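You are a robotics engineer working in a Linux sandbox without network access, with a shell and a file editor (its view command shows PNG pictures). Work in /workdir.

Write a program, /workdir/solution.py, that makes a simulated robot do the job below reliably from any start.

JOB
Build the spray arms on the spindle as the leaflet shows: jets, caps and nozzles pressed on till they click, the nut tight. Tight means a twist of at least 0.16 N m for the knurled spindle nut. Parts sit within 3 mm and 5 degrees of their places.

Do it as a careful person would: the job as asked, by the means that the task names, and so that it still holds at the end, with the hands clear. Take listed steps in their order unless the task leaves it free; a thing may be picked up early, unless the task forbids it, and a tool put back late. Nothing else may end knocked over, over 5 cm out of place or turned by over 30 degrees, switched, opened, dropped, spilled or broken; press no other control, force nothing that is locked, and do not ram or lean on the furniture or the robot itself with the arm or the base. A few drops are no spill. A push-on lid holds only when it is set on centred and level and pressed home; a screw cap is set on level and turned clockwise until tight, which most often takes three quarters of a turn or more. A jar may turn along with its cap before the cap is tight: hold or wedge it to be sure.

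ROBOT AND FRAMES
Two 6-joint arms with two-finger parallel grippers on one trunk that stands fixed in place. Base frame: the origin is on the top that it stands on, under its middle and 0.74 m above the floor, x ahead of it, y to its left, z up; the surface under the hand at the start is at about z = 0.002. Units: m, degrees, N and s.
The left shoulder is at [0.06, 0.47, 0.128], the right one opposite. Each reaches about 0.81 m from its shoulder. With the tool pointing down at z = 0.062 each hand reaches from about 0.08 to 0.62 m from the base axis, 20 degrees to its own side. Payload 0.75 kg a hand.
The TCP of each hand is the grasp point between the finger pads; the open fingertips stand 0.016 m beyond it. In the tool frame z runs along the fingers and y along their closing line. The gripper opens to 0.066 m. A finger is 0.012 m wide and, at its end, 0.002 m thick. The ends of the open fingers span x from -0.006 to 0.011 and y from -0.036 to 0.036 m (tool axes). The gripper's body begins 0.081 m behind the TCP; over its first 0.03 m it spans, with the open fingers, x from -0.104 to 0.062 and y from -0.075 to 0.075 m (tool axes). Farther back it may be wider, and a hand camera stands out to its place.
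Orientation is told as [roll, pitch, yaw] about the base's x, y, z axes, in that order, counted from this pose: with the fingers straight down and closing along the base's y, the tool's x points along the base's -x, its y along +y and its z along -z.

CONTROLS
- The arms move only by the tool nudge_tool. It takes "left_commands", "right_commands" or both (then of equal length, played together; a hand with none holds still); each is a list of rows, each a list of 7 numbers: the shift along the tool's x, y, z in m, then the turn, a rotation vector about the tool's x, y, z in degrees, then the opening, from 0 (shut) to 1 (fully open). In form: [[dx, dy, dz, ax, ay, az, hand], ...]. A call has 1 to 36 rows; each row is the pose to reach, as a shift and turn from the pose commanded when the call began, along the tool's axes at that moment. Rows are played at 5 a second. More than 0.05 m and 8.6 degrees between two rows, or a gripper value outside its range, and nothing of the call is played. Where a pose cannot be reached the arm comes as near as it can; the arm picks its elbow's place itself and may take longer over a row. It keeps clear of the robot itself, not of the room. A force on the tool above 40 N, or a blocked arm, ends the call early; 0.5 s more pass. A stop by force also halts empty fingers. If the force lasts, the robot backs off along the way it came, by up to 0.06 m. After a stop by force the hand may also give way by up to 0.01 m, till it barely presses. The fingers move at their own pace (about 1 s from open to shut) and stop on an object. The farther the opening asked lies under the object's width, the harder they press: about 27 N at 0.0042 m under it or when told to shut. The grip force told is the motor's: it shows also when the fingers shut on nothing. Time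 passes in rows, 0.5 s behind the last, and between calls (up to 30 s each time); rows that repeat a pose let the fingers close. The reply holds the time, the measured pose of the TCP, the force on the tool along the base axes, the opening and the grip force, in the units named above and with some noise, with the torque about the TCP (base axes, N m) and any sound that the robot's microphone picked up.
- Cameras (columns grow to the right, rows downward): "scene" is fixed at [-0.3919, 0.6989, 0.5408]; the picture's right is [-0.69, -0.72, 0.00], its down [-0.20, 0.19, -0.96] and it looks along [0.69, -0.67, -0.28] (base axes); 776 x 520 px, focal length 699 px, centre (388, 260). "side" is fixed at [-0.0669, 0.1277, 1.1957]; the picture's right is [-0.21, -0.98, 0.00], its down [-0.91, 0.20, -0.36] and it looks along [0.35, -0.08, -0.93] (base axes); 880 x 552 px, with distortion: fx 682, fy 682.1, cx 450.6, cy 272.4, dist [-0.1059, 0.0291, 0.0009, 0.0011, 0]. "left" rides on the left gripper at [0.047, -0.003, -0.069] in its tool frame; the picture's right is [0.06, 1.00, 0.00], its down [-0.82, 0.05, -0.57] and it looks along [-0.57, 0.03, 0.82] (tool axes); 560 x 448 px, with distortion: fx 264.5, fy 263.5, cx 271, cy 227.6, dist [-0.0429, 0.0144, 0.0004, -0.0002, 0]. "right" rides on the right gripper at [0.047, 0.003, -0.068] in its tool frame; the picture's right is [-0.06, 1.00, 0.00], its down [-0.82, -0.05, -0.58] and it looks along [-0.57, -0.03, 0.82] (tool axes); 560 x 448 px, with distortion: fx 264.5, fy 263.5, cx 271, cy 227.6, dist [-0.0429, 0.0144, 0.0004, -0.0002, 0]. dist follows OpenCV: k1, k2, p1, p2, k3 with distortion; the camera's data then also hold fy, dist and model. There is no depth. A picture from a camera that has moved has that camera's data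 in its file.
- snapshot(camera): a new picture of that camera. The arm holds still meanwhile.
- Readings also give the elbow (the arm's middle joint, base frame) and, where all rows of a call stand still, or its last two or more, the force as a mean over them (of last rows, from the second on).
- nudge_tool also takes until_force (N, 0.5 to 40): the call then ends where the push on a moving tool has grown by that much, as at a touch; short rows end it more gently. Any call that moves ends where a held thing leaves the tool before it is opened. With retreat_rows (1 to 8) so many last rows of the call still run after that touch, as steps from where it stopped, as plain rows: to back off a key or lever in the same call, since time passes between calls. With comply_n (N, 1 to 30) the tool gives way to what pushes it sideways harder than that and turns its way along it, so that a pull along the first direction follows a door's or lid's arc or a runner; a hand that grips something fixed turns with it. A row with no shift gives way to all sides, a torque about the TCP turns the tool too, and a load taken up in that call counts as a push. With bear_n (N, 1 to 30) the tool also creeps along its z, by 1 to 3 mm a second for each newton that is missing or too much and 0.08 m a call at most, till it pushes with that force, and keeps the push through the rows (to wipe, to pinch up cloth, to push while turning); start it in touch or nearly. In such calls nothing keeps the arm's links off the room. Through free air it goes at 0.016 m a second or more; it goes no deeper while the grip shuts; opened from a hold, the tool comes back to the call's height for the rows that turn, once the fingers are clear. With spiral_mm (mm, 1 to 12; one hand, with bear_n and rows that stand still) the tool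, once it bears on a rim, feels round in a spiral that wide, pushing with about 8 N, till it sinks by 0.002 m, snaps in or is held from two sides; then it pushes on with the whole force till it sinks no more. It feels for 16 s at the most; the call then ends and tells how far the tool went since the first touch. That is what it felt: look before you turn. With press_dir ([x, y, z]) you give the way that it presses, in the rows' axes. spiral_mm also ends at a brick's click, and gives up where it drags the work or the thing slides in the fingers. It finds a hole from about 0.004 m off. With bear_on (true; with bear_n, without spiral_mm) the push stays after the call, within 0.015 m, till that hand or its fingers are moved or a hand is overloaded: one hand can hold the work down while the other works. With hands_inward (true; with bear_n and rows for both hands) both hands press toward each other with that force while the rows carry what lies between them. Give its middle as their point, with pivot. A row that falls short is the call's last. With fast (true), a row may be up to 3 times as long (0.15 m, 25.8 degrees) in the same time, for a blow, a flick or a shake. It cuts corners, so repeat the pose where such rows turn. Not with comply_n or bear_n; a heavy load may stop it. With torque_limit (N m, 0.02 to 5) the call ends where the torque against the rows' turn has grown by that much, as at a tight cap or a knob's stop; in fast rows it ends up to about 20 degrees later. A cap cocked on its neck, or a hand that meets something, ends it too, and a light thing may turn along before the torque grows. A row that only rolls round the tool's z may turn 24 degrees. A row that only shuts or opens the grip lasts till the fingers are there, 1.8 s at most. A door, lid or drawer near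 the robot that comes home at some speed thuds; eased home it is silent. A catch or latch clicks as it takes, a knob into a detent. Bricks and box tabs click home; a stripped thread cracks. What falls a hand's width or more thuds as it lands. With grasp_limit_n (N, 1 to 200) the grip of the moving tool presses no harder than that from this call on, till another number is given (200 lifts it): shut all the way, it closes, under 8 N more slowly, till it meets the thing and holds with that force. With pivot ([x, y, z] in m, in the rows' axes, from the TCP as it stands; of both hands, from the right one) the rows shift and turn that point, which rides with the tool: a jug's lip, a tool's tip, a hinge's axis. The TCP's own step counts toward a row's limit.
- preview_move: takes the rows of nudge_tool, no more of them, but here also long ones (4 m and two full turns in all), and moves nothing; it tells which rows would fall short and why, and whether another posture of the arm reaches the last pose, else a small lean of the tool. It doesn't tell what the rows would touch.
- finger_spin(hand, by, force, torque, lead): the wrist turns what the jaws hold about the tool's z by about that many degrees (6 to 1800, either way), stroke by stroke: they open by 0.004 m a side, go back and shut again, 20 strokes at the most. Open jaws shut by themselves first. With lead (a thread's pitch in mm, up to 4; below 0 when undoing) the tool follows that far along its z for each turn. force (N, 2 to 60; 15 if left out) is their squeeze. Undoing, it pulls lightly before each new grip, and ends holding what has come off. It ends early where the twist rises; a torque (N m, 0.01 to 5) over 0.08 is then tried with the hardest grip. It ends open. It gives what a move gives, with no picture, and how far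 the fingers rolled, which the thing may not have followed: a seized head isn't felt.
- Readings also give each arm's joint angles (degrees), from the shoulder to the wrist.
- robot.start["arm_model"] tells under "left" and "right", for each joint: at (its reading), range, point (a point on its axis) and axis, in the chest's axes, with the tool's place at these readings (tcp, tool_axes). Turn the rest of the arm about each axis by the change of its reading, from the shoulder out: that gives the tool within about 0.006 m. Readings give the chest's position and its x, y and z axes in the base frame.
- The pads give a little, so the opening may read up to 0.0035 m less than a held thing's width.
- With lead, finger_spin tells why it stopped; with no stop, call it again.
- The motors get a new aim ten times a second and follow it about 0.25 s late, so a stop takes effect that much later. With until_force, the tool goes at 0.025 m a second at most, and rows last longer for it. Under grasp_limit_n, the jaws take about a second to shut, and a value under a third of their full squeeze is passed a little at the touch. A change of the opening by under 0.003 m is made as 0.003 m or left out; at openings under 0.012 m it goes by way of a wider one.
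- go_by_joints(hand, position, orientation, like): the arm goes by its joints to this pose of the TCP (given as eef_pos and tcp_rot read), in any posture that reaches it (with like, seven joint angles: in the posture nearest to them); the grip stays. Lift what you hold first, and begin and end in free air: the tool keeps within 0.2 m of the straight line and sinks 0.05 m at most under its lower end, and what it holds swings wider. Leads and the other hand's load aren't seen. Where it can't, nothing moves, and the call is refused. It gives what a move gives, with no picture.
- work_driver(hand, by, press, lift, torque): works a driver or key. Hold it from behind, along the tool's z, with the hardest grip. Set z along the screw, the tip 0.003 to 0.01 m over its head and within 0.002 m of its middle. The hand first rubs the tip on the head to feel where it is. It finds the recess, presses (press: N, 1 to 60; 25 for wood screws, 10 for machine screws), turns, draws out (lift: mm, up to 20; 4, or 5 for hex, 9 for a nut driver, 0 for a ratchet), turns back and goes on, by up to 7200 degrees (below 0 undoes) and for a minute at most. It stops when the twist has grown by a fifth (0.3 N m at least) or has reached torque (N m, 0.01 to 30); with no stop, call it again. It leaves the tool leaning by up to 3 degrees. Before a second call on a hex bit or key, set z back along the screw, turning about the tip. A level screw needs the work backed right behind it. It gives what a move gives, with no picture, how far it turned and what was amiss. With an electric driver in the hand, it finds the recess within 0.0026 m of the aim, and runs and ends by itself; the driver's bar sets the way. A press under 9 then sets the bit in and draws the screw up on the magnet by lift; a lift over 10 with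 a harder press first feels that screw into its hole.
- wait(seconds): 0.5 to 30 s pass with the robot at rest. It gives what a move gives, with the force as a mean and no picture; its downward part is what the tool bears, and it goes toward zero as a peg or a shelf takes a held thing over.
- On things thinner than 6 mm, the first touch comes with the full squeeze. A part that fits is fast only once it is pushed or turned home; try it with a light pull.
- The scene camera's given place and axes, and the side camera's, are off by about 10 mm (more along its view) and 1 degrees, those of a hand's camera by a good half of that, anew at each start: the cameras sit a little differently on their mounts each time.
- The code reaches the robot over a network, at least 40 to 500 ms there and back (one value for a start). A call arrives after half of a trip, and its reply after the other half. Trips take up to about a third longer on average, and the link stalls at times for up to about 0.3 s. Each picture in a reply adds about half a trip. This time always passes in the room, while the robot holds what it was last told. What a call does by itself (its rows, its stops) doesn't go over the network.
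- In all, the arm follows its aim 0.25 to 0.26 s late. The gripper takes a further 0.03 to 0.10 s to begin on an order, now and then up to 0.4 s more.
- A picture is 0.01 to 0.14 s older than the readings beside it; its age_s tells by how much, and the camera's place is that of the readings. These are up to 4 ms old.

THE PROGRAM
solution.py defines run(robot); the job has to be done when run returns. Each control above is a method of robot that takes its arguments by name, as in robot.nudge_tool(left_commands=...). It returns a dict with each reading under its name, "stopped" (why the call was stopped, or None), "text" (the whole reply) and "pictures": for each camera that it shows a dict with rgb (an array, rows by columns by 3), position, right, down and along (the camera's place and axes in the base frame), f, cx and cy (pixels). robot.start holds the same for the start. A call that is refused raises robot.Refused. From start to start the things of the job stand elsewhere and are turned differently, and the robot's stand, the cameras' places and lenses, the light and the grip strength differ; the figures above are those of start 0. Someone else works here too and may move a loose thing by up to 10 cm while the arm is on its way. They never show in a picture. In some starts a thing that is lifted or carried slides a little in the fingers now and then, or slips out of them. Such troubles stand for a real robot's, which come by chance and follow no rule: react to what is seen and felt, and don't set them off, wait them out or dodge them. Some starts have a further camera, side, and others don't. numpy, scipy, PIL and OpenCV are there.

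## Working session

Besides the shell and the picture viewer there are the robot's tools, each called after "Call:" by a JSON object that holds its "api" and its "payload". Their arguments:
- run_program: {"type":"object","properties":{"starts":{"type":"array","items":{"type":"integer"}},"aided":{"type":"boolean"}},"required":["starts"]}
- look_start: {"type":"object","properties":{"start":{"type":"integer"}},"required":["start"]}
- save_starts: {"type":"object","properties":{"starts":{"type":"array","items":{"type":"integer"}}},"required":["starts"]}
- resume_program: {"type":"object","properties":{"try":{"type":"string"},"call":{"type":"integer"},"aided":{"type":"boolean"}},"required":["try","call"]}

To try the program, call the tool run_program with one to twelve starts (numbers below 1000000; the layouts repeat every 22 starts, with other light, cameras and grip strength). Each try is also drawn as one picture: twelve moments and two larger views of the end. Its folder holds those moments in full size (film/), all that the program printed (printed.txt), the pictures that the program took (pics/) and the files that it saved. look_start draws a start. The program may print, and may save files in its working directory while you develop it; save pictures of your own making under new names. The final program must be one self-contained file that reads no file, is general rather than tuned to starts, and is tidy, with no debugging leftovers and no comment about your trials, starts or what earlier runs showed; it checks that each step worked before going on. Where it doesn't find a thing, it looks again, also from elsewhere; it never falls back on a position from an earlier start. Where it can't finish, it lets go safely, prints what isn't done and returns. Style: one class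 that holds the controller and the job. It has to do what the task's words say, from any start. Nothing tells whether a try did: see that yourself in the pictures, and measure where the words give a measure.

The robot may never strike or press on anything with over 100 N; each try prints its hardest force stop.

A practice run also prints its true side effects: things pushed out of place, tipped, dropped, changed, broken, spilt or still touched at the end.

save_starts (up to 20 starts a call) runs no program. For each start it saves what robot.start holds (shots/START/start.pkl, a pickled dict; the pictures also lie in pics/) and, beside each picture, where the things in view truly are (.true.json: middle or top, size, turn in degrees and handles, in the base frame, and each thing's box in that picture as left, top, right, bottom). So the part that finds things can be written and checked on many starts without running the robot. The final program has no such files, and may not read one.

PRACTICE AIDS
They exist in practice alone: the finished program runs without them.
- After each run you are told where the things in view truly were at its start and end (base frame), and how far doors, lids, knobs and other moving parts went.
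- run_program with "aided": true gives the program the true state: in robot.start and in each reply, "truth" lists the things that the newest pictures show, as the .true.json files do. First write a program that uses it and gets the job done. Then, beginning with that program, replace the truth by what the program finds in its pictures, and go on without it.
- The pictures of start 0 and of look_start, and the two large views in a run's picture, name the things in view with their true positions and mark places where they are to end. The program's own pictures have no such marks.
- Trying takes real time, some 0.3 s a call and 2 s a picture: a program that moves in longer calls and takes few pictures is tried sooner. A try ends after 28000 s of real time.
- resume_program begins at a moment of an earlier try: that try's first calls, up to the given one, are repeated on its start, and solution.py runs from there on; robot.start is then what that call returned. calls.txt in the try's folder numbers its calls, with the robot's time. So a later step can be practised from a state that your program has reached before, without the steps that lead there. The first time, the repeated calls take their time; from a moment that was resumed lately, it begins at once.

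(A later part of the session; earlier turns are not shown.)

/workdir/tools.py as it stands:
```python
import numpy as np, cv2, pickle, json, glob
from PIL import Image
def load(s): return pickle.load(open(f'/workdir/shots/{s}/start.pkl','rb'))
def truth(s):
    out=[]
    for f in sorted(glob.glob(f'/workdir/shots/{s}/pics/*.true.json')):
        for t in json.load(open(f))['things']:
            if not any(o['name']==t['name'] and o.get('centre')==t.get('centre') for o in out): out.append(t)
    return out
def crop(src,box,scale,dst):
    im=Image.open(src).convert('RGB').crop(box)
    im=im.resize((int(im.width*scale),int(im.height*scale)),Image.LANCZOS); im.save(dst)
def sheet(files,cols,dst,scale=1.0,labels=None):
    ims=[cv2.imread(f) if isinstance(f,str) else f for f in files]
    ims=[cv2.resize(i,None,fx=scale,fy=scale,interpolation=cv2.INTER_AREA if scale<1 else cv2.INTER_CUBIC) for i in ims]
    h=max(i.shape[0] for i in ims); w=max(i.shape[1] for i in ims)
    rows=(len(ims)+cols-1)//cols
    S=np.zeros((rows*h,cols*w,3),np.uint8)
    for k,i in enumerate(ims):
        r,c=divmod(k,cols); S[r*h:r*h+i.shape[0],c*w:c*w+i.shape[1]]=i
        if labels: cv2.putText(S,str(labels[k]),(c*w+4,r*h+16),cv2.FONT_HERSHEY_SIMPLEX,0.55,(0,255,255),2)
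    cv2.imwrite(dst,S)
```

View /workdir/tmp/side0.png

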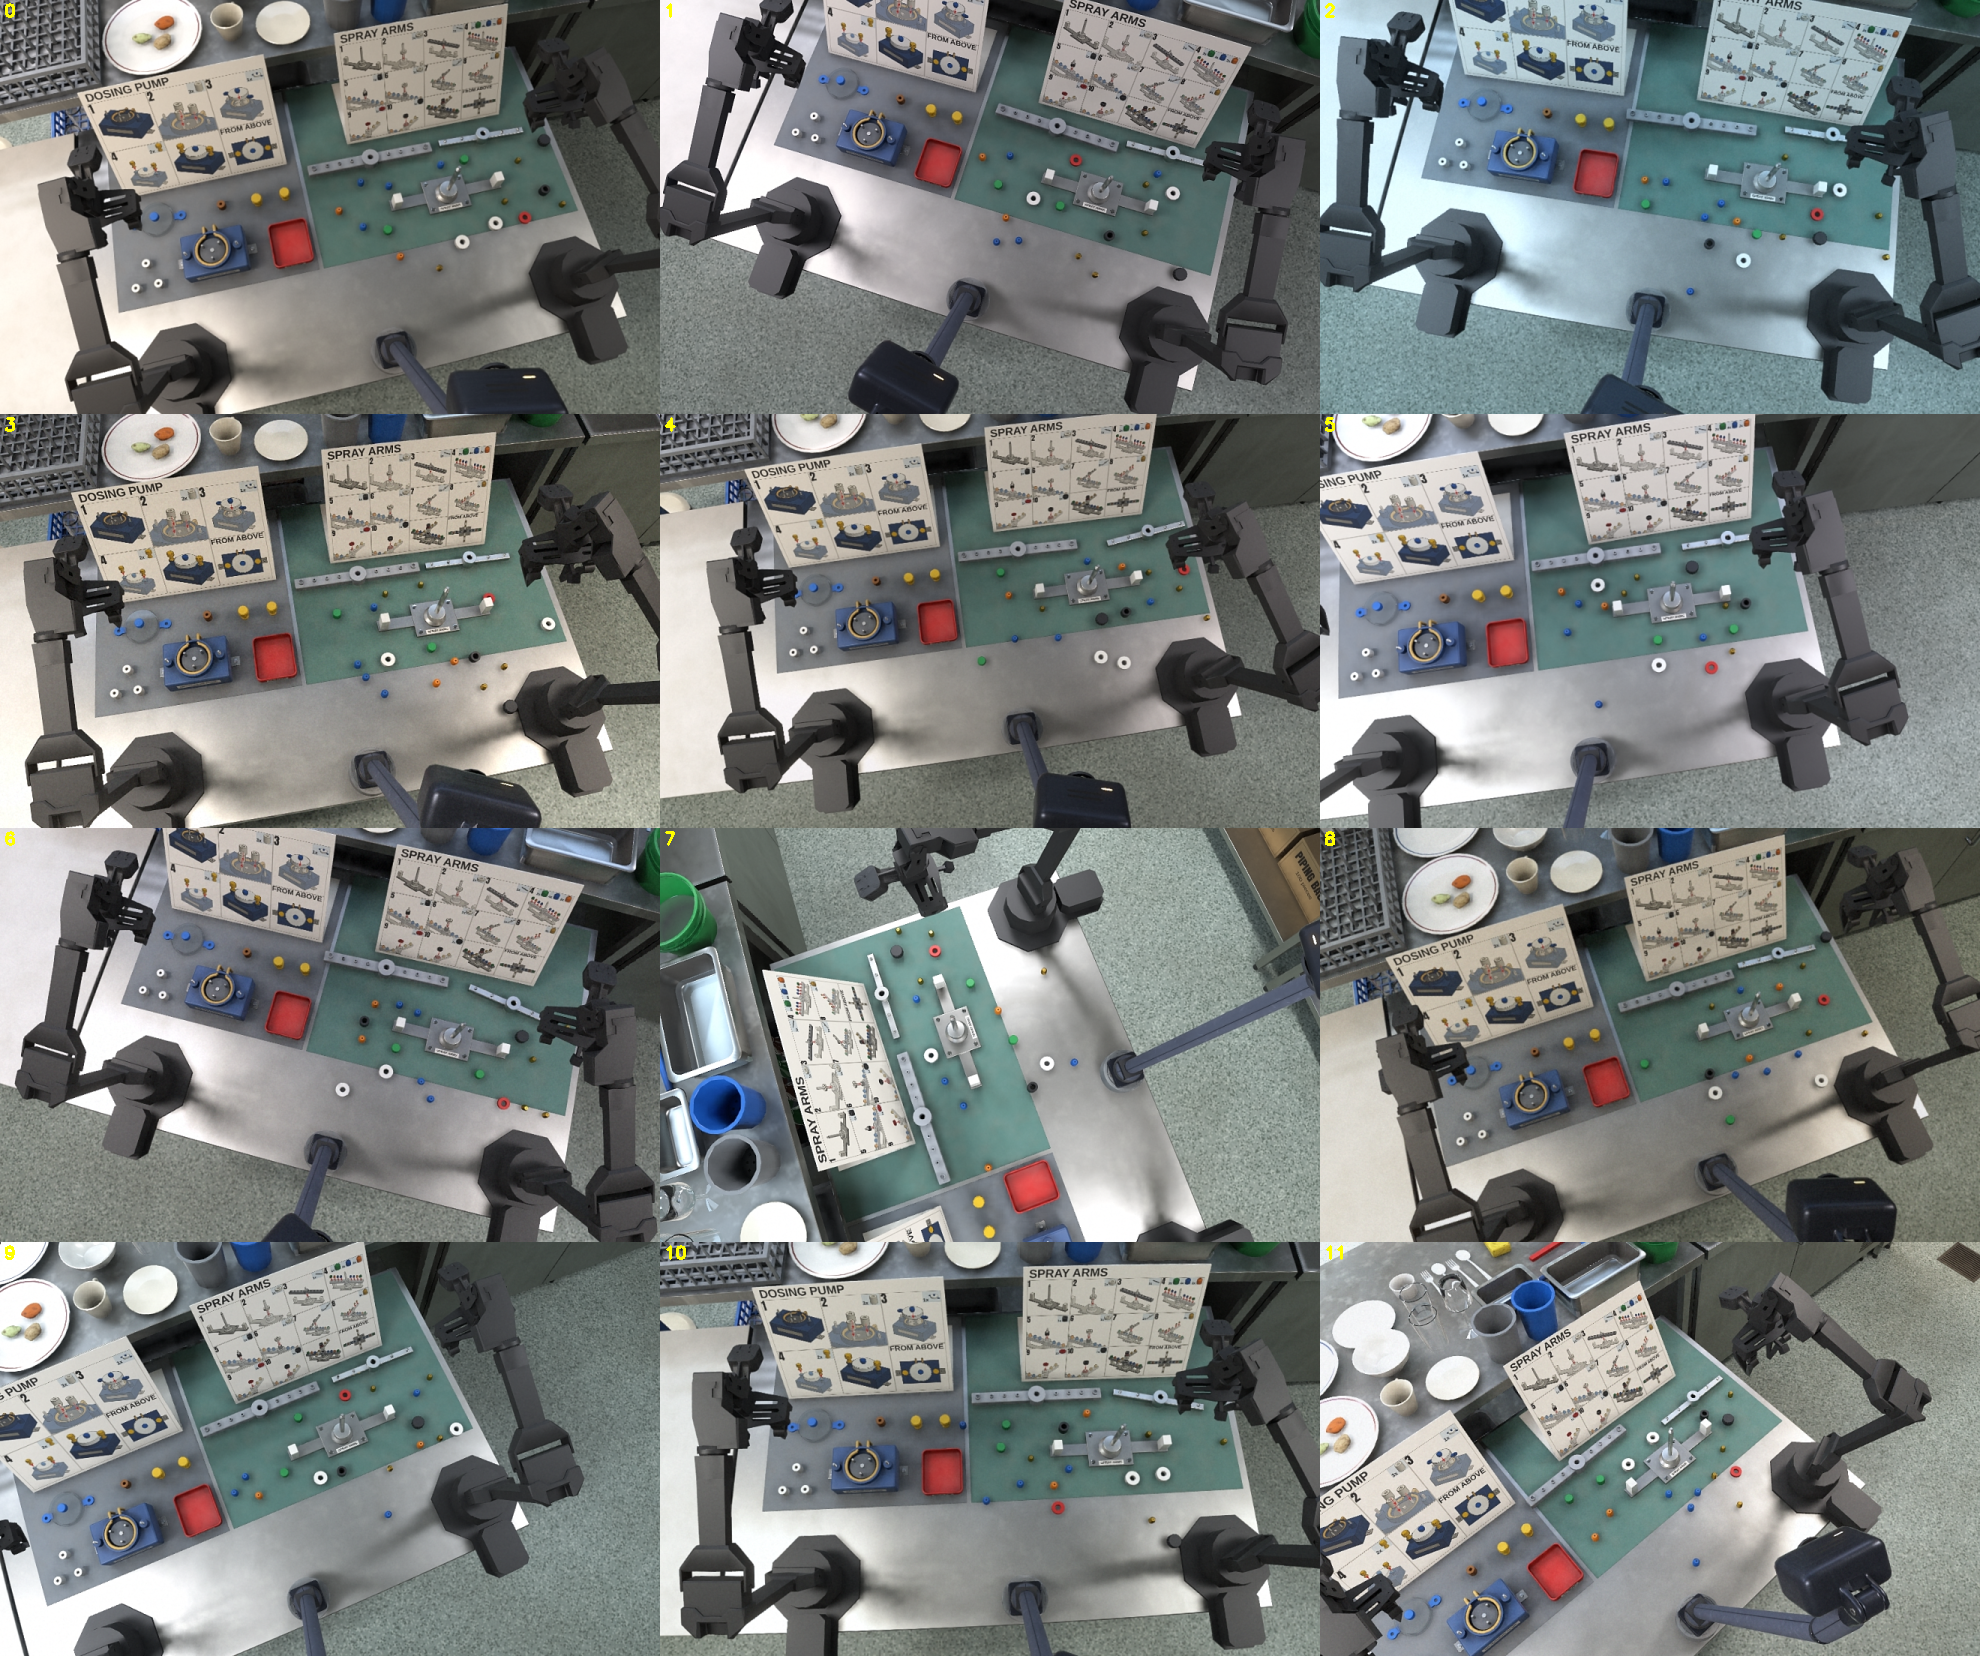

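View /workdir/tmp/right0.png

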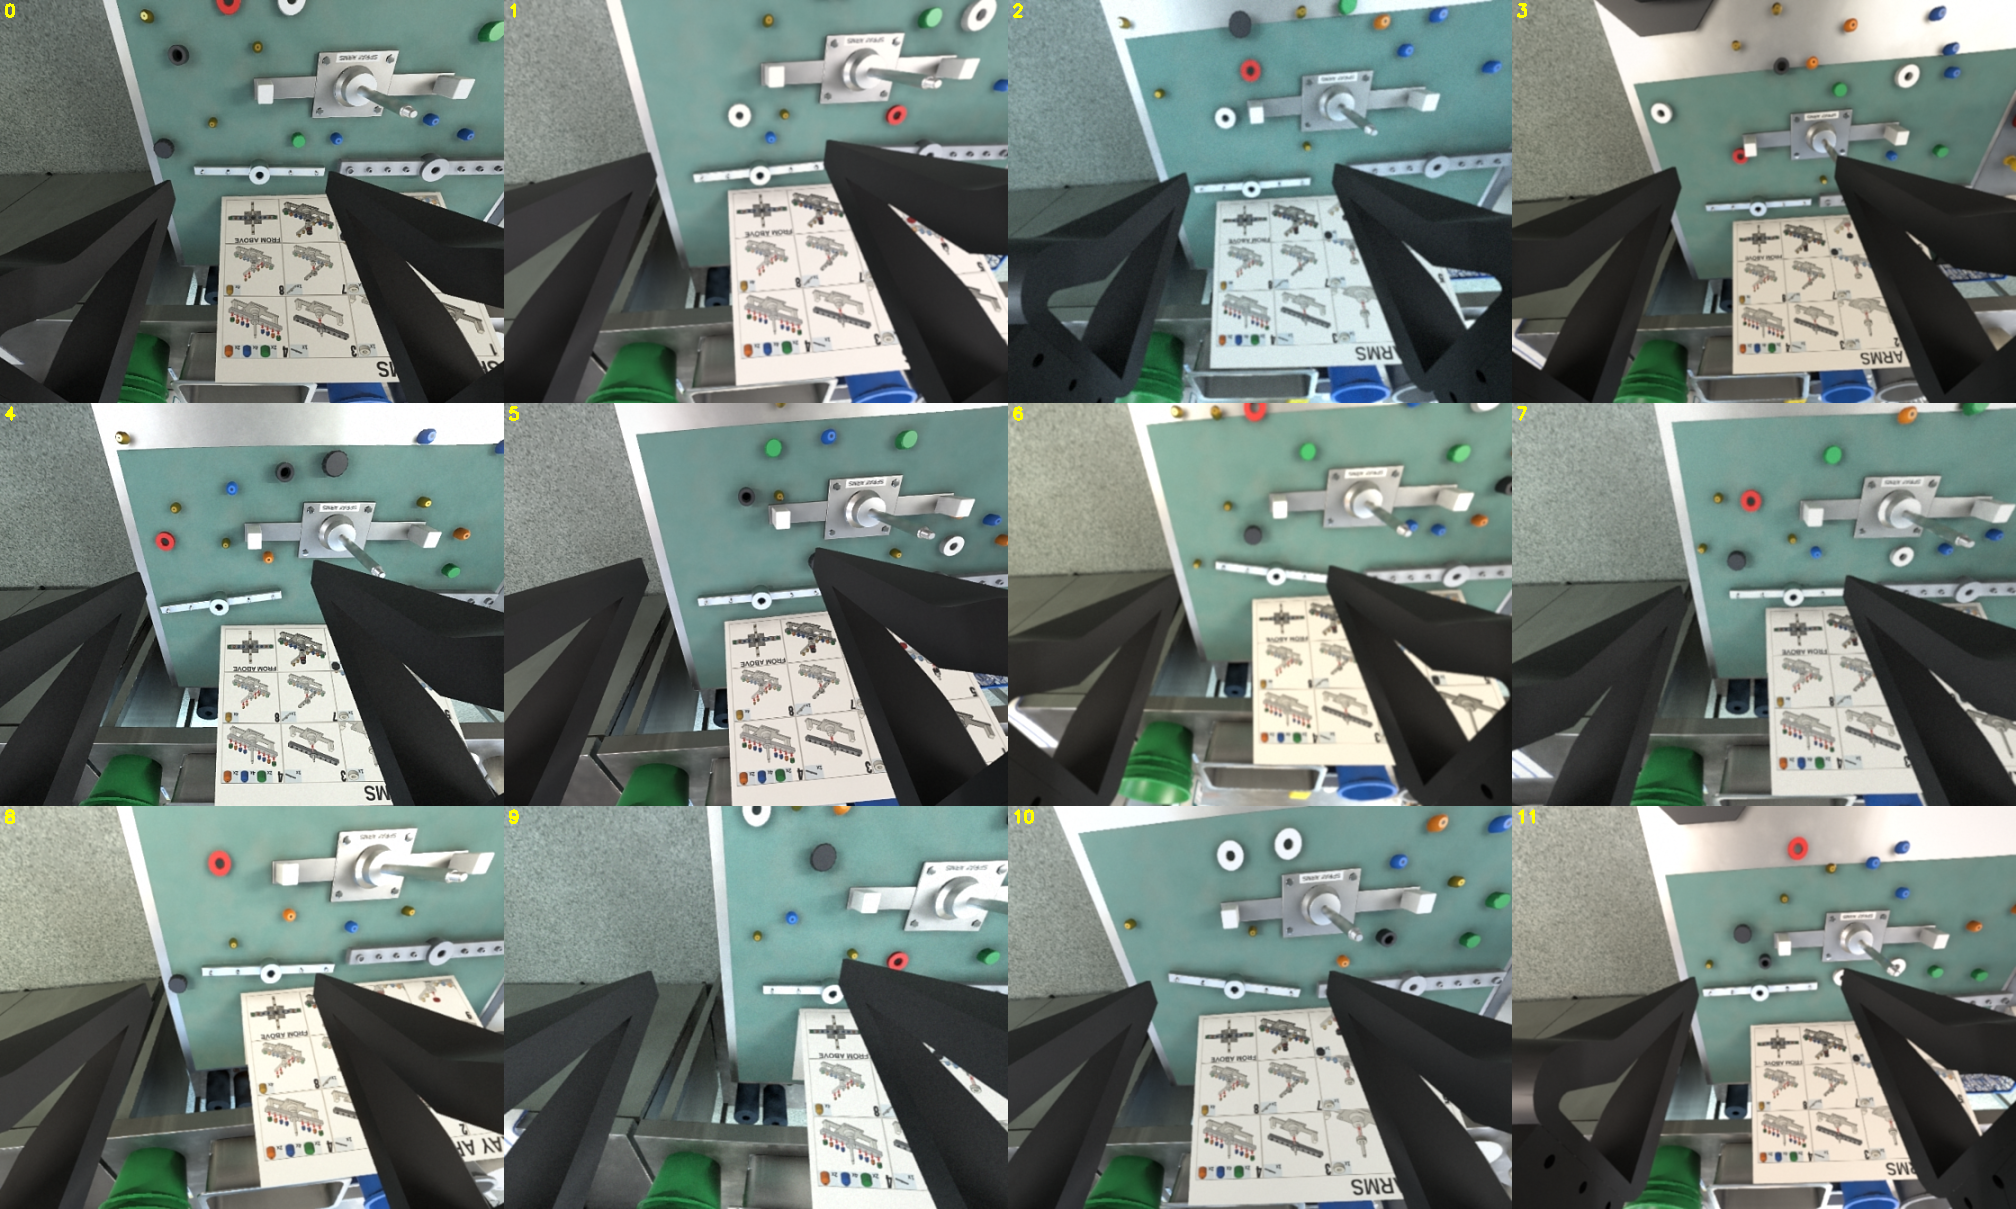

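```bash
cd /workdir; python3 -c "
from tools import *
np.set_printoptions(precision=3,suppress=True,linewidth=200)
from collections import defaultdict
D=defaultdict(list)
for s in range(40):
    for t in truth(s): D[t['name']].append(t['centre']+[t['yaw'],t['tilt']]+t['size'])
for k,v in D.items():
    v=np.array(v); print(k,len(v),'\n  ',v.min(0),'\n  ',v.max(0))
for s in range(40):
    d=load(s); p=d['pictures']['right']; 
    t=[x for x in truth(s) if 'arm' in x['name']]
    print(s,p['rgb'].shape,p['f'],p['cx'],p['cy'],p.get('dist'),p['position']-np.array(d['right_eef_pos']),p['along'],d['pictures']['scene']['position'],[(x['centre'][:2],x['yaw']) for x in t])
"
python3 - <<'E'
import sys; sys.path.insert(0,'/workdir')
from tools import *
im=np.full((800,1200,3),255,np.uint8)
col={'bearing ring':(150,150,150),'spacer sleeve':(0,0,0),'thrust washer':(0,0,255),'drive jet':(0,128,255),'wash jet':(255,0,0),'flushing cap':(0,160,0),'rinse nozzle':(0,200,200),'wash arm':(255,0,255),'rinse arm':(255,255,0)}
def px(x,y): return int(400-y*1200),int(780-x*1200)
for g in np.arange(-0.7,0.4,0.1): cv2.line(im,px(0,g),px(.7,g),(220,220,220)); cv2.putText(im,'%.1f'%g,px(0.0,g),0,0.5,(0,0,0))
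for g in np.arange(0,0.7,0.1): cv2.line(im,px(g,-.7),px(g,.4),(220,220,220)); cv2.putText(im,'%.1f'%g,px(g,.3),0,0.5,(0,0,0))
for s in range(40):
    for t in truth(s): cv2.circle(im,px(*t['centre'][:2]),5,col[t['name']],-1)
cv2.circle(im,px(.06,-.47),100,(0,0,0))
cv2.imwrite('/workdir/tmp/a.png',im)
E
```

```text
bearing ring 80 
   [   0.124   -0.53     0.006 -174.       0.       0.034    0.032    0.012] 
   [  0.43   -0.002   0.008 169.      6.      0.034   0.032   0.012]
wash arm 40 
   [  0.444  -0.091   0.015 -97.      0.      0.324   0.042   0.026] 
   [  0.491  -0.03    0.015 -86.      0.      0.324   0.042   0.026]
spacer sleeve 40 
   [   0.153   -0.477    0.011 -166.       0.       0.024    0.023    0.022] 
   [  0.424   0.033   0.013 171.      8.      0.024   0.023   0.022]
rinse arm 40 
   [   0.437   -0.423    0.017 -100.       0.       0.232    0.034    0.03 ] 
   [ 0.493 -0.357  0.017 77.     0.     0.232  0.034  0.03 ]
thrust washer 40 
   [   0.171   -0.51     0.005 -154.       0.       0.03     0.029    0.009] 
   [  0.551  -0.093   0.007 175.      5.      0.03    0.029   0.009]
drive jet 80 
   [   0.092   -0.402    0.009 -176.       0.       0.017    0.017    0.018] 
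   [  0.598   0.101   0.011 168.     10.      0.017   0.017   0.018]
wash jet 160 
   [   0.057   -0.454    0.009 -174.       0.       0.017    0.017    0.018] 
   [  0.442   0.132   0.011 172.     10.      0.017   0.017   0.018]
flushing cap 80 
   [   0.109   -0.368    0.008 -163.       0.       0.022    0.022    0.016] 
   [  0.429   0.095   0.01  177.      7.      0.022   0.022   0.016]
rinse nozzle 80 
   [   0.122   -0.536    0.009 -176.       0.       0.014    0.014    0.017] 
   [  0.563  -0.024   0.011 173.      0.      0.014   0.014   0.017]
0 (448, 560, 3) 264.5 271.0 227.6 [-0.043  0.014  0.    -0.     0.   ] [-0.047  0.003  0.068] [ 0.564 -0.041 -0.825] [-0.392  0.699  0.541] [([0.475, -0.066], -91.0), ([0.475, -0.368], -92.0)]
1 (448, 560, 3) 264.5 271.0 227.6 [-0.043  0.014  0.    -0.     0.   ] [-0.047  0.003  0.067] [ 0.567 -0.04  -0.823] [-0.48   0.694  0.546] [([0.477, -0.085], -92.0), ([0.493, -0.382], -88.0)]
2 (448, 560, 3) 264.5 271.0 227.6 [-0.043  0.014  0.    -0.     0.   ] [-0.046  0.004  0.067] [ 0.568 -0.039 -0.822] [-0.415  0.655  0.514] [([0.465, -0.033], -89.0), ([0.485, -0.381], -90.0)]
3 (448, 560, 3) 264.5 271.0 227.6 [-0.043  0.014  0.    -0.     0.   ] [-0.046  0.003  0.068] [ 0.568 -0.04  -0.822] [-0.355  0.734  0.502] [([0.485, -0.062], -90.0), ([0.484, -0.358], -91.0)]
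4 (448, 560, 3) 264.5 271.0 227.6 [-0.043  0.014  0.    -0.     0.   ] [-0.046  0.004  0.068] [ 0.566 -0.04  -0.824] [-0.489  0.717  0.495] [([0.467, -0.063], -91.0), ([0.471, -0.423], -82.0)]
5 (448, 560, 3) 264.5 271.0 227.6 [-0.043  0.014  0.    -0.     0.   ] [-0.046  0.004  0.068] [ 0.565 -0.037 -0.824] [-0.387  0.66   0.606] [([0.485, -0.062], -90.0), ([0.482, -0.393], -89.0)]
6 (448, 560, 3) 264.5 271.0 227.6 [-0.043  0.014  0.    -0.     0.   ] [-0.046  0.004  0.068] [ 0.565 -0.036 -0.824] [-0.025 -0.989  0.506] [([0.48, -0.034], -88.0), ([0.467, -0.365], -100.0)]
7 (448, 560, 3) 264.5 271.0 227.6 [-0.043  0.014  0.    -0.     0.   ] [-0.046  0.004  0.068] [ 0.565 -0.038 -0.824] [ 0.026 -0.992  0.537] [([0.485, -0.062], -90.0), ([0.485, -0.38], -90.0)]
8 (448, 560, 3) 264.5 271.0 227.6 [-0.043  0.014  0.    -0.     0.   ] [-0.045  0.003  0.068] [ 0.563 -0.036 -0.826] [ 0.026 -1.031  0.573] [([0.479, -0.079], -91.0), ([0.489, -0.38], -93.0)]
9 (448, 560, 3) 264.5 271.0 227.6 [-0.043  0.014  0.    -0.     0.   ] [-0.045  0.003  0.068] [ 0.564 -0.033 -0.825] [-0.357  0.726  0.436] [([0.485, -0.062], -90.0), ([0.485, -0.38], -90.0)]
10 (448, 560, 3) 264.5 271.0 227.6 [-0.043  0.014  0.    -0.     0.   ] [-0.047  0.004  0.068] [ 0.566 -0.039 -0.823] [-0.323  0.664  0.619] [([0.485, -0.062], -90.0), ([0.462, -0.37], 77.0)]
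11 (448, 560, 3) 264.5 271.0 227.6 [-0.043  0.014  0.    -0.     0.   ] [-0.046  0.003  0.068] [ 0.568 -0.039 -0.822] [0.172 0.994 0.412] [([0.491, -0.04], -88.0), ([0.437, -0.406], -89.0)]
12 (448, 560, 3) 264.5 271.0 227.6 [-0.043  0.014  0.    -0.     0.   ] [-0.046  0.003  0.068] [ 0.567 -0.04  -0.823] [ 0.219 -1.004  0.592] [([0.484, -0.035], -92.0), ([0.485, -0.38], -90.0)]
13 (448, 560, 3) 264.5 271.0 227.6 [-0.043  0.014  0.    -0.     0.   ] [-0.047  0.004  0.068] [ 0.564 -0.04  -0.825] [ 0.081 -1.014  0.436] [([0.485, -0.062], -90.0), ([0.462, -0.366], 73.0)]
14 (448, 560, 3) 264.5 271.0 227.6 [-0.043  0.014  0.    -0.     0.   ] [-0.046  0.004  0.068] [ 0.567 -0.042 -0.823] [-0.035 -0.925  0.646] [([0.483, -0.091], -92.0), ([0.483, -0.388], -92.0)]
15 (448, 560, 3) 264.5 271.0 227.6 [-0.043  0.014  0.    -0.     0.   ] [-0.045  0.004  0.068] [ 0.564 -0.037 -0.825] [-0.391  0.736  0.455] [([0.486, -0.032], -90.0), ([0.485, -0.38], -90.0)]
16 (448, 560, 3) 264.5 271.0 227.6 [-0.043  0.014  0.    -0.     0.   ] [-0.044  0.003  0.065] [ 0.565 -0.034 -0.824] [-0.046  0.935  0.495] [([0.477, -0.051], -97.0), ([0.47, -0.36], -89.0)]
17 (448, 560, 3) 264.5 271.0 227.6 [-0.043  0.014  0.    -0.     0.   ] [-0.046  0.004  0.068] [ 0.566 -0.038 -0.823] [-0.458  0.708  0.502] [([0.458, -0.031], -92.0), ([0.485, -0.379], -90.0)]
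18 (448, 560, 3) 264.5 271.0 227.6 [-0.043  0.014  0.    -0.     0.   ] [-0.047  0.003  0.068] [ 0.567 -0.043 -0.823] [ 0.093 -0.996  0.438] [([0.45, -0.032], -90.0), ([0.473, -0.39], -91.0)]
19 (448, 560, 3) 264.5 271.0 227.6 [-0.043  0.014  0.    -0.     0.   ] [-0.047  0.003  0.068] [ 0.566 -0.041 -0.824] [-0.52   0.684  0.497] [([0.444, -0.03], -86.0), ([0.493, -0.357], -86.0)]
20 (448, 560, 3) 264.5 271.0 227.6 [-0.043  0.014  0.    -0.     0.   ] [-0.047  0.003  0.068] [ 0.563 -0.035 -0.826] [ 0.056 -0.987  0.445] [([0.478, -0.048], -89.0), ([0.488, -0.38], -94.0)]
21 (448, 560, 3) 264.5 271.0 227.6 [-0.043  0.014  0.    -0.     0.   ] [-0.046  0.003  0.068] [ 0.566 -0.036 -0.823] [-0.351  0.701  0.667] [([0.485, -0.062], -90.0), ([0.48, -0.367], -93.0)]
22 (448, 560, 3) 264.5 271.0 227.6 [-0.043  0.014  0.    -0.     0.   ] [-0.047  0.004  0.068] [ 0.566 -0.04  -0.824] [ 0.027 -0.988  0.556] [([0.475, -0.066], -91.0), ([0.475, -0.368], -92.0)]
23 (448, 560, 3) 264.5 271.0 227.6 [-0.043  0.014  0.    -0.     0.   ] [-0.047  0.004  0.067] [ 0.567 -0.041 -0.823] [-0.476  0.734  0.454] [([0.477, -0.085], -92.0), ([0.493, -0.382], -88.0)]
24 (448, 560, 3) 264.5 271.0 227.6 [-0.043  0.014  0.    -0.     0.   ] [-0.046  0.004  0.067] [ 0.57  -0.042 -0.821] [ 0.09  -0.979  0.539] [([0.465, -0.033], -89.0), ([0.485, -0.381], -90.0)]
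25 (448, 560, 3) 264.5 271.0 227.6 [-0.043  0.014  0.    -0.     0.   ] [-0.047  0.003  0.067] [ 0.567 -0.038 -0.823] [-0.027  0.887  0.528] [([0.485, -0.062], -90.0), ([0.484, -0.358], -91.0)]
26 (448, 560, 3) 264.5 271.0 227.6 [-0.043  0.014  0.    -0.     0.   ] [-0.045  0.003  0.068] [ 0.566 -0.037 -0.824] [-0.081 -1.028  0.468] [([0.467, -0.063], -91.0), ([0.471, -0.423], -82.0)]
27 (448, 560, 3) 264.5 271.0 227.6 [-0.043  0.014  0.    -0.     0.   ] [-0.047  0.003  0.068] [ 0.567 -0.04  -0.823] [ 0.055 -0.968  0.528] [([0.485, -0.062], -90.0), ([0.482, -0.393], -89.0)]
28 (448, 560, 3) 264.5 271.0 227.6 [-0.043  0.014  0.    -0.     0.   ] [-0.047  0.003  0.068] [ 0.566 -0.035 -0.824] [ 0.265 -1.379  0.484] [([0.48, -0.034], -88.0), ([0.467, -0.365], -100.0)]
29 (448, 560, 3) 264.5 271.0 227.6 [-0.043  0.014  0.    -0.     0.   ] [-0.046  0.002  0.068] [ 0.566 -0.037 -0.823] [-0.061 -0.955  0.581] [([0.485, -0.062], -90.0), ([0.485, -0.38], -90.0)]
30 (448, 560, 3) 264.5 271.0 227.6 [-0.043  0.014  0.    -0.     0.   ] [-0.046  0.004  0.068] [ 0.566 -0.042 -0.823] [ 0.658 -0.997  0.441] [([0.479, -0.079], -91.0), ([0.489, -0.38], -93.0)]
31 (448, 560, 3) 264.5 271.0 227.6 [-0.043  0.014  0.    -0.     0.   ] [-0.046  0.002  0.068] [ 0.563 -0.031 -0.826] [-0.382  0.687  0.492] [([0.485, -0.062], -90.0), ([0.485, -0.38], -90.0)]
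32 (448, 560, 3) 264.5 271.0 227.6 [-0.043  0.014  0.    -0.     0.   ] [-0.045  0.003  0.068] [ 0.565 -0.041 -0.824] [-0.006 -0.908  0.596] [([0.485, -0.062], -90.0), ([0.462, -0.37], 77.0)]
33 (448, 560, 3) 264.5 271.0 227.6 [-0.043  0.014  0.    -0.     0.   ] [-0.046  0.003  0.068] [ 0.565 -0.039 -0.824] [-0.518 -0.698  0.581] [([0.491, -0.04], -88.0), ([0.437, -0.406], -89.0)]
34 (448, 560, 3) 264.5 271.0 227.6 [-0.043  0.014  0.    -0.     0.   ] [-0.047  0.003  0.068] [ 0.565 -0.038 -0.824] [-0.417  0.711  0.38 ] [([0.484, -0.036], -92.0), ([0.485, -0.38], -90.0)]
35 (448, 560, 3) 264.5 271.0 227.6 [-0.043  0.014  0.    -0.     0.   ] [-0.047  0.002  0.068] [ 0.566 -0.039 -0.824] [-0.388  0.732  0.471] [([0.485, -0.062], -90.0), ([0.462, -0.366], 73.0)]
36 (448, 560, 3) 264.5 271.0 227.6 [-0.043  0.014  0.    -0.     0.   ] [-0.047  0.003  0.068] [ 0.565 -0.041 -0.824] [-0.42   0.672  0.498] [([0.483, -0.091], -92.0), ([0.483, -0.388], -92.0)]
37 (448, 560, 3) 264.5 271.0 227.6 [-0.043  0.014  0.    -0.     0.   ] [-0.046  0.003  0.068] [ 0.566 -0.04  -0.824] [ 0.025 -1.012  0.474] [([0.486, -0.032], -90.0), ([0.485, -0.38], -90.0)]
38 (448, 560, 3) 264.5 271.0 227.6 [-0.043  0.014  0.    -0.     0.   ] [-0.045  0.003  0.068] [ 0.565 -0.034 -0.825] [-0.058  0.934  0.486] [([0.477, -0.051], -97.0), ([0.47, -0.36], -89.0)]
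39 (448, 560, 3) 264.5 271.0 227.6 [-0.043  0.014  0.    -0.     0.   ] [-0.047  0.003  0.068] [ 0.563 -0.035 -0.826] [ 0.117 -0.983  0.644] [([0.458, -0.031], -92.0), ([0.485, -0.379], -90.0)]
```

View /workdir/tmp/a.png

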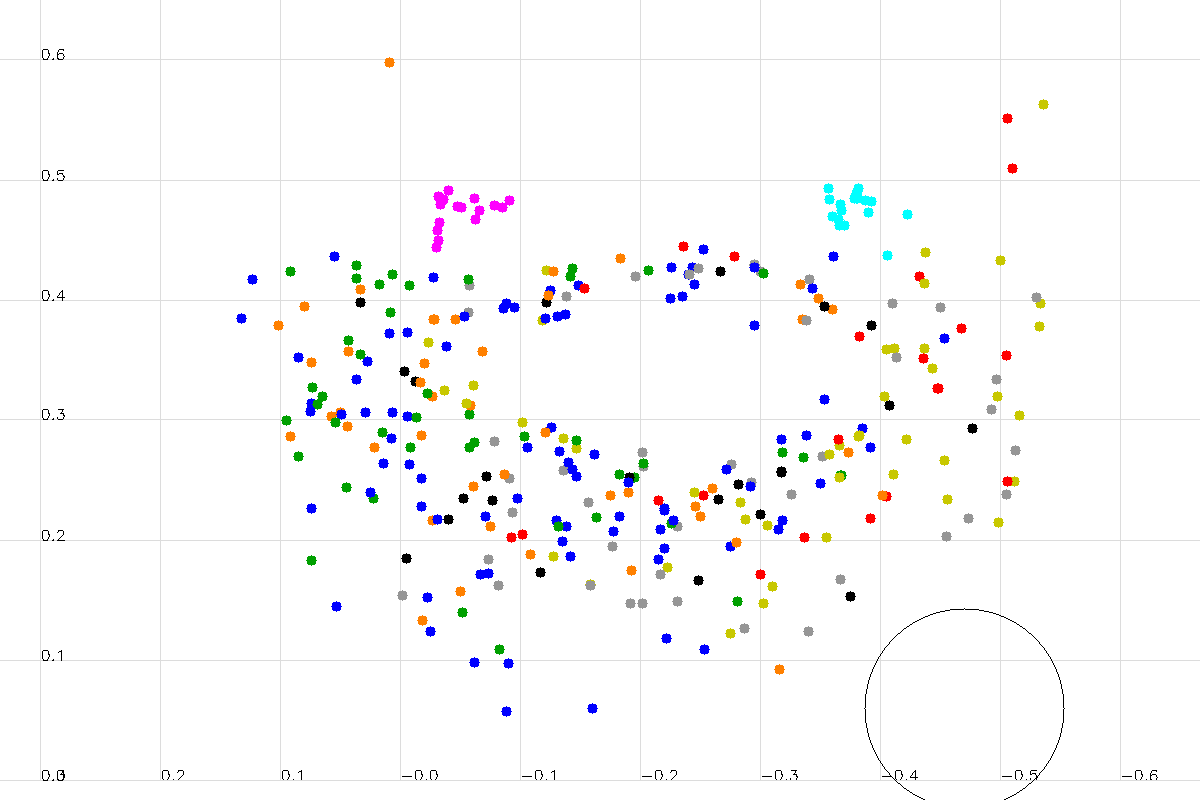

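```bash
cd /workdir; cat > solution.py <<'E'
import numpy as np, time, pickle, os, sys
from scipy.spatial.transform import Rotation as Rot
R0=np.diag([-1.,1,-1])
def rot(rpy): return Rot.from_euler('xyz',rpy,degrees=True).as_matrix()@R0
LOG=[]
def run(robot):
    print(os.getcwd(), [a for a in dir(robot)])
    st={'r':robot.start}
    print(robot.start.get('truth'))
    def keep(r,tag):
        LOG.append((tag,r)); st['r']=r
        print('==',tag,list(r['pictures']) if r.get('pictures') else None, time.time())
    def move(p,rpy,g=1.0,**kw):
        r=st['r']; P=np.array(r['right_eef_pos']); R=rot(r['right_tcp_rot'])
        d=R.T@(np.array(p)-P); w=Rot.from_matrix(R.T@rot(rpy)).as_rotvec(degrees=True)
        n=int(max(np.linalg.norm(d)/0.03,np.linalg.norm(w)/7))+1
        rows=[list(d*k/n)+list(w*k/n)+[g] for k in range(1,n+1)]
        r=robot.nudge_tool(right_commands=rows+[rows[-1]],**kw); keep(r,('move',p,rpy)); print(r['text']); print({k:v for k,v in r.items() if k not in('text','pictures','truth')})
    def snap(c='right'):
        r=robot.snapshot(camera=c); LOG.append(('snap',r)); print('snap',list(r), r['text'], time.time()); print(r.get('truth'))
    move([0.45,-0.30,0.25],[0,0,0]); snap()
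    move([0.47,-0.14,0.22],[0,0,0]); snap()
    move([0.35,-0.22,0.22],[0,0,0]); snap()
    move([0.35,-0.22,0.18],[0,0,0],0.4); snap()
    move([0.25,-0.22,0.18],[0,0,0],0.0); snap()
    move([0.25,-0.22,0.10],[0,0,0],1.0); snap()
    move([0.25,-0.22,0.20],[0,0,0],1.0)
    move([0.47,-0.37,0.20],[0,0,0],1.0)
    move([0.47,-0.37,0.07],[0,0,0],1.0); snap()
    move([0.47,-0.37,0.20],[0,0,0],1.0)
    move([0.46,-0.10,0.20],[0,0,0],1.0)
    move([0.46,-0.10,0.07],[0,0,0],1.0); snap()
    r=robot.preview_move(right_commands=[[0,0.1,0.05,0,0,0,1],[0,0.2,0.05,0,0,0,1]]); print(r)
    r=robot.wait(seconds=0.5); print(r['text'])
    snap('scene'); snap('side')
    pickle.dump(LOG,open('log.pkl','wb'))
E
```

```text
(no output)
```

Call:
{"api": "run_program", "payload": {"starts": [0], "aided": true}}

```text
start 0: the program ran to its end; ended at 29 s after 24 calls; force stops 0; side effects: none; picture: runs/003_start0/film.png
truly, at the start (base frame, m): bearing ring middle [0.211, -0.231, 0.007], turned -126.0 degrees; wash arm middle [0.475, -0.066, 0.015], turned -91.0 degrees; spacer sleeve middle [0.293, -0.477, 0.013], turned -52.0 degrees; bearing ring middle [0.238, -0.326, 0.008], turned 7.0 degrees; rinse arm middle [0.475, -0.368, 0.017], turned -92.0 degrees; thrust washer middle [0.236, -0.405, 0.007], turned 174.0 degrees; drive jet middle [0.211, -0.075, 0.009], turned 97.0 degrees; wash jet middle [0.394, -0.095, 0.011], turned 148.0 degrees; wash jet middle [0.303, -0.006, 0.011], turned -33.0 degrees; wash jet middle [0.419, -0.028, 0.011], turned 136.0 degrees; wash jet middle [0.421, -0.24, 0.011], turned 100.0 degrees; drive jet middle [0.357, 0.043, 0.011], turned 156.0 degrees; flushing cap middle [0.422, -0.303, 0.01], turned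 -104.0 degrees; flushing cap middle [0.281, -0.062, 0.01], turned -111.0 degrees; rinse nozzle middle [0.249, -0.512, 0.011], turned -17.0 degrees; rinse nozzle middle [0.163, -0.159, 0.009], turned 106.0 degrees
truly, at the end (base frame, m): bearing ring middle [0.211, -0.231, 0.007], turned -126.0 degrees; wash arm middle [0.475, -0.066, 0.015], turned -91.0 degrees; spacer sleeve middle [0.293, -0.477, 0.013], turned -52.0 degrees; bearing ring middle [0.238, -0.326, 0.008], turned 7.0 degrees; rinse arm middle [0.475, -0.368, 0.017], turned -92.0 degrees; thrust washer middle [0.236, -0.405, 0.007], turned 174.0 degrees; drive jet middle [0.211, -0.075, 0.009], turned 97.0 degrees; wash jet middle [0.394, -0.095, 0.011], turned 148.0 degrees; wash jet middle [0.303, -0.006, 0.011], turned -33.0 degrees; wash jet middle [0.419, -0.028, 0.011], turned 136.0 degrees; wash jet middle [0.421, -0.24, 0.011], turned 100.0 degrees; drive jet middle [0.357, 0.043, 0.011], turned 156.0 degrees; flushing cap middle [0.422, -0.303, 0.01], turned -104.0 degrees; flushing cap middle [0.281, -0.062, 0.01], turned -111.0 degrees; rinse nozzle middle [0.249, -0.512, 0.011], turned -17.0 degrees; rinse nozzle middle [0.163, -0.159, 0.009], turned 106.0 degrees
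ozzle', 'centre': [0.163, -0.159, 0.009], 'size': [0.014, 0.014, 0.017], 'yaw': 106.0, 'tilt': 0, 'foot_top_z': [0.0, 0.017]}]
snap ['stopped', 'text', 'taken', 'truth', 'pictures'] taken 1798688648.2025309
[{'name': 'bearing ring', 'centre': [0.211, -0.231, 0.007], 'size': [0.034, 0.032, 0.012], 'yaw': -126.0, 'tilt': 4, 'foot_top_z': [0.0, 0.015]}, {'name': 'wash arm', 'centre': [0.475, -0.066, 0.015], 'size': [0.324, 0.042, 0.026], 'yaw': -91.0, 'tilt': 0, 'foot_top_z': [0.002, 0.028]}, {'name': 'spacer sleeve', 'centre': [0.293, -0.477, 0.013], 'size': [0.024, 0.023, 0.022], 'yaw': -52.0, 'tilt': 0, 'foot_top_z': [0.002, 0.024]}, {'name': 'bearing ring', 'centre': [0.238, -0.326, 0.008], 'size': [0.034, 0.032, 0.012], 'yaw': 7.0, 'tilt': 0, 'foot_top_z': [0.002, 0.014]}, {'name': 'rinse arm', 'centre': [0.475, -0.368, 0.017], 'size': [0.232, 0.034, 0.03], 'yaw': -92.0, 'tilt': 0, 'foot_top_z': [0.002, 0.032]}, {'name': 'thrust washer', 'centre': [0.236, -0.405, 0.007], 'size': [0.03, 0.029, 0.009], 'yaw': 174.0, 'tilt': 0, 'foot_top_z': [0.002, 0.011]}, {'name': 'drive jet', 'centre': [0.211, -0.075, 0.009], 'size': [0.017, 0.017, 0.018], 'yaw': 97.0, 'tilt': 0, 'foot_top_z': [0.0, 0.018]}, {'name': 'wash jet', 'centre': [0.394, -0.095, 0.011], 'size': [0.017, 0.017, 0.018], 'yaw': 148.0, 'tilt': 0, 'foot_top_z': [0.002, 0.02]}, {'name': 'wash jet', 'centre': [0.303, -0.006, 0.011], 'size': [0.017, 0.017, 0.018], 'yaw': -33.0, 'tilt': 0, 'foot_top_z': [0.002, 0.02]}, {'name': 'wash jet', 'centre': [0.419, -0.028, 0.011], 'size': [0.017, 0.017, 0.018], 'yaw': 136.0, 'tilt': 0, 'foot_top_z': [0.002, 0.02]}, {'name': 'wash jet', 'centre': [0.421, -0.24, 0.011], 'size': [0.017, 0.017, 0.018], 'yaw': 100.0, 'tilt': 0, 'foot_top_z': [0.002, 0.02]}, {'name': 'drive jet', 'centre':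 [0.357, 0.043, 0.011], 'size': [0.017, 0.017, 0.018], 'yaw': 156.0, 'tilt': 0, 'foot_top_z': [0.002, 0.02]}, {'name': 'flushing cap', 'centre': [0.422, -0.303, 0.01], 'size': [0.022, 0.022, 0.016], 'yaw': -104.0, 'tilt': 0, 'foot_top_z': [0.002, 0.019]}, {'name': 'flushing cap', 'centre': [0.281, -0.062, 0.01], 'size': [0.022, 0.022, 0.016], 'yaw': -111.0, 'tilt': 0, 'foot_top_z': [0.002, 0.019]}, {'name': 'rinse nozzle', 'centre': [0.249, -0.512, 0.011], 'size': [0.014, 0.014, 0.017], 'yaw': -17.0, 'tilt': 0, 'foot_top_z': [0.002, 0.019]}, {'name': 'rinse nozzle', 'centre': [0.163, -0.159, 0.009], 'size': [0.014, 0.014, 0.017], 'yaw': 106.0, 'tilt': 0, 'foot_top_z': [0.0, 0.017]}]
```

```bash
cd /workdir; ls -R runs/003_start0 | head -60; cat runs/003_start0/calls.txt | cut -c1-200 | head -30; grep -v "^\[{'name" runs/003_start0/printed.txt | cut -c1-900 | head -60
```

```text
runs/003_start0:
calls.txt
film
film.png
log.pkl
pics
printed.txt
solution.py

runs/003_start0/film:
00_0s.png
01_7s.png
02_7s.png
03_13s.png
04_13s.png
05_19s.png
06_19s.png
07_24s.png
08_24s.png
09_28s.png
10_28s.png
11_29s.png

runs/003_start0/pics:
000_left.json
000_left.png
000_right.json
000_right.png
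000_scene.json
000_scene.png
000_side.json
000_side.png
002_right.json
002_right.png
004_right.json
004_right.png
007_right.json
007_right.png
009_right.json
009_right.png
011_right.json
011_right.png
014_right.json
014_right.png
019_right.json
019_right.png
024_right.json
024_right.png
027_scene.json
027_scene.png
028_side.json
028_side.png
1 2.1 s nudge_tool
2 2.3 s snapshot
3 4.7 s nudge_tool
4 5.0 s snapshot
5 7.1 s nudge_tool
6 7.3 s snapshot
7 8.8 s nudge_tool
8 9.0 s snapshot
9 10.8 s nudge_tool
10 11.0 s snapshot
11 12.7 s nudge_tool
12 12.9 s snapshot
13 14.8 s nudge_tool
14 17.5 s nudge_tool
15 19.4 s nudge_tool
16 19.7 s snapshot
17 21.7 s nudge_tool
18 24.4 s nudge_tool
19 26.4 s nudge_tool
20 26.6 s snapshot
21 27.0 s preview_move
22 28.2 s wait
23 28.4 s snapshot
24 28.8 s snapshot
/workdir/runs/003_start0 ['Refused', '__class__', '__copy__', '__deepcopy__', '__delattr__', '__dict__', '__dir__', '__doc__', '__eq__', '__firstlineno__', '__format__', '__ge__', '__getattr__', '__getattribute__', '__getstate__', '__gt__', '__hash__', '__init__', '__init_subclass__', '__le__', '__lt__', '__module__', '__ne__', '__new__', '__reduce__', '__reduce_ex__', '__repr__', '__setattr__', '__sizeof__', '__static_attributes__', '__str__', '__subclasshook__', '__weakref__', '_answer', '_n', 'start']
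== ('move', [0.45, -0.3, 0.25], [0, 0, 0]) None 1798688629.0759156
clock: 2.1
left_eef_pos: [0.3007, 0.4704, 0.325]
left_tcp_rot: [0.0, 0.6, 0.0]
left_ft_force: [0.4, 0.0, 0.7]
left_torque: [-0.03, 0.04, 0.0]
left_gripper_width: 0.0661
left_gripper_force: 0.0
left_joint angles: [-0.1, -19.1, 0.0, 90.9, 0.0, 108.9, -0.2]
left_elbow: [0.018, 0.47, 0.4311]
right_eef_pos: [0.4485, -0.3025, 0.2499]
right_tcp_rot: [-0.3, 0.5, 0.0]
right_ft_force: [-11.2, -5.5, -5.3]
right_torque: [-0.12, 0.04, 0.0]
right_gripper_width: 0.0661
right_gripper_force: 0.0
right_joint angles: [23.3, 13.6, 0.0, 68.0, 0.0, 99.0, 23.3]
right_elbow: [0.178, -0.4189, 0.4059]
right joints allow a turn about the tool's z of: [150.0, -190.0]
chest position: [-0.0, -0.0002, 0.128]
chest axes: [[1.0, 0.0, 0.0], [0.0, 1.0, 0.0], [0.0, 0.0, 1.0]]
{'stopped': None, 'clock': 2.1, 'left_eef_pos': [0.3007, 0.4704, 0.325], 'left_tcp_rot': [0.0, 0.6, 0.0], 'left_ft_force': [0.4, 0.0, 0.7], 'left_torque': [-0.03, 0.04, 0.0], 'left_gripper_width': 0.0661, 'left_gripper_force': 0.0, 'left_joint angles': [-0.1, -19.1, 0.0, 90.9, 0.0, 108.9, -0.2], 'left_elbow': [0.018, 0.47, 0.4311], 'right_eef_pos': [0.4485, -0.3025, 0.2499], 'right_tcp_rot': [-0.3, 0.5, 0.0], 'right_ft_force': [-11.2, -5.5, -5.3], 'right_torque': [-0.12, 0.04, 0.0], 'right_gripper_width': 0.0661, 'right_gripper_force': 0.0, 'right_joint angles': [23.3, 13.6, 0.0, 68.0, 0.0, 99.0, 23.3], 'right_elbow': [0.178, -0.4189, 0.4059], "right joints allow a turn about the tool's z of": [150.0, -190.0], 'chest position': [-0.0, -0.0002, 0.128], 'chest axes': [[1.0, 0.0, 0.0], [0.0, 1.0, 0.0], [0.0, 0.0, 1.0]]}
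snap ['stopped', 'text', 'taken', 'truth', 'pictures'] taken 1798688629.6591763
== ('move', [0.47, -0.14, 0.22], [0, 0, 0]) None 1798688630.855961
clock: 4.7
left_eef_pos: [0.3008, 0.4705, 0.3249]
left_tcp_rot: [0.0, 0.6, 0.0]
left_ft_force: [-0.1, -1.4, 0.6]
left_torque: [-0.05, 0.04, 0.0]
left_gripper_width: 0.0661
left_gripper_force: 0.0
left_joint angles: [-0.1, -19.1, 0.0, 90.9, 0.0, 108.9, -0.2]
left_elbow: [0.018, 0.47, 0.4311]
right_eef_pos: [0.4716, -0.1365, 0.2223]
right_tcp_rot: [-0.1, -0.4, 0.2]
right_ft_force: [-8.9, -6.1, -3.3]
right_torque: [0.21, -0.19, 0.11]
right_gripper_width: 0.0661
right_gripper_force: 0.0
right_joint angles: [39.1, 47.1, 0.0, 16.5, -0.4, 116.2, 38.7]
right_elbow: [0.2621, -0.3059, 0.2888]
right joints allow a turn about the tool's z of: [130.0, -210.0]
chest position: [-0.0, -0.0002, 0.128]
chest axes: [[1.0, 0.0, 0.0], [0.0, 1.0, 0.0], [0.0, 0.0, 1.0]]
{'stopped': None, 'clock': 4.7, 'left_eef_pos': [0.3008, 0.4705, 0.3249], 'left_tcp_rot': [0.0, 0.6, 0.0], 'left_ft_force': [-0.1, -1.4, 0.6], 'left_torque': [-0.05, 0.04, 0.0], 'left_gripper_width': 0.0661, 'left_gripper_force': 0.0, 'left_joint angles': [-0.1, -19.1, 0.0, 90.9, 0.0, 108.9, -0.2], 'left_elbow': [0.018, 0.47, 0.4311], 'right_eef_pos': [0.4716, -0.1365, 0.2223], 'right_tcp_rot': [-0.1, -0.4, 0.2], 'right_ft_force': [-8.9, -6.1, -3.3], 'right_torque': [0.21, -0.19, 0.11], 'right_gripper_width': 0.0661, 'right_gripper_force': 0.0, 'right_joint angles': [39.1, 47.1, 0.0, 16.5, -0.4, 116.2, 38.7], 'right_elbow': [0.2621, -0.3059, 0.2888], "right joints allow a turn about the tool's z of": [130.0, -210.0], 'chest position': [-0.0, -0.0002, 0.128], 'chest axes': [[1.0, 0.0, 0.0], [0.0, 1.0, 0.0], [0.0, 0.0, 1.0]]}
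snap ['stopped', 'text', 'taken', 'truth', 'pictures'] taken 1798688631.4665692
== ('move', [0.35, -0.22, 0.22], [0, 0, 0]) None 1798688632.4304435
clock: 7.1
left_eef_pos: [0.3008, 0.4704, 0.3249]
left_tcp_rot: [0.0, 0.6, 0.0]
left_ft_force: [-0.8, -0.2, 0.8]
left_torque: [-0.07, 0.01, -0.02]
left_gripper_width: 0.0661
left_gripper_force: 0.0
left_joint angles: [-0.1, -19.1, 0.0, 90.9, 0.0, 108.9, -0.2]
left_elbow: [0.018, 0.47, 0.4311]
right_eef_pos: [0.353, -0.2193, 0.213]
right_tcp_rot: [-0.7, 0.3, -0.1]
right_ft_force: [11.4, 8.3, 4.0]
```

```bash
cd /workdir; python3 -c "
from tools import *
fs=sorted(glob.glob('runs/003_start0/pics/*_right.png'))[1:]
sheet(fs,4,'tmp/a.png',0.9,[f[-13:-10] for f in fs])
a=cv2.imread(fs[0]);b=cv2.imread(fs[1])
sheet([a[::-1,::-1].copy(),b[::-1,::-1].copy()],2,'tmp/b.png',1.8)
"; grep -A16 "^{'stopped'.*preview\|rows\b" runs/003_start0/printed.txt | cut -c1-600 | head -5
```

```text
(no output)
```

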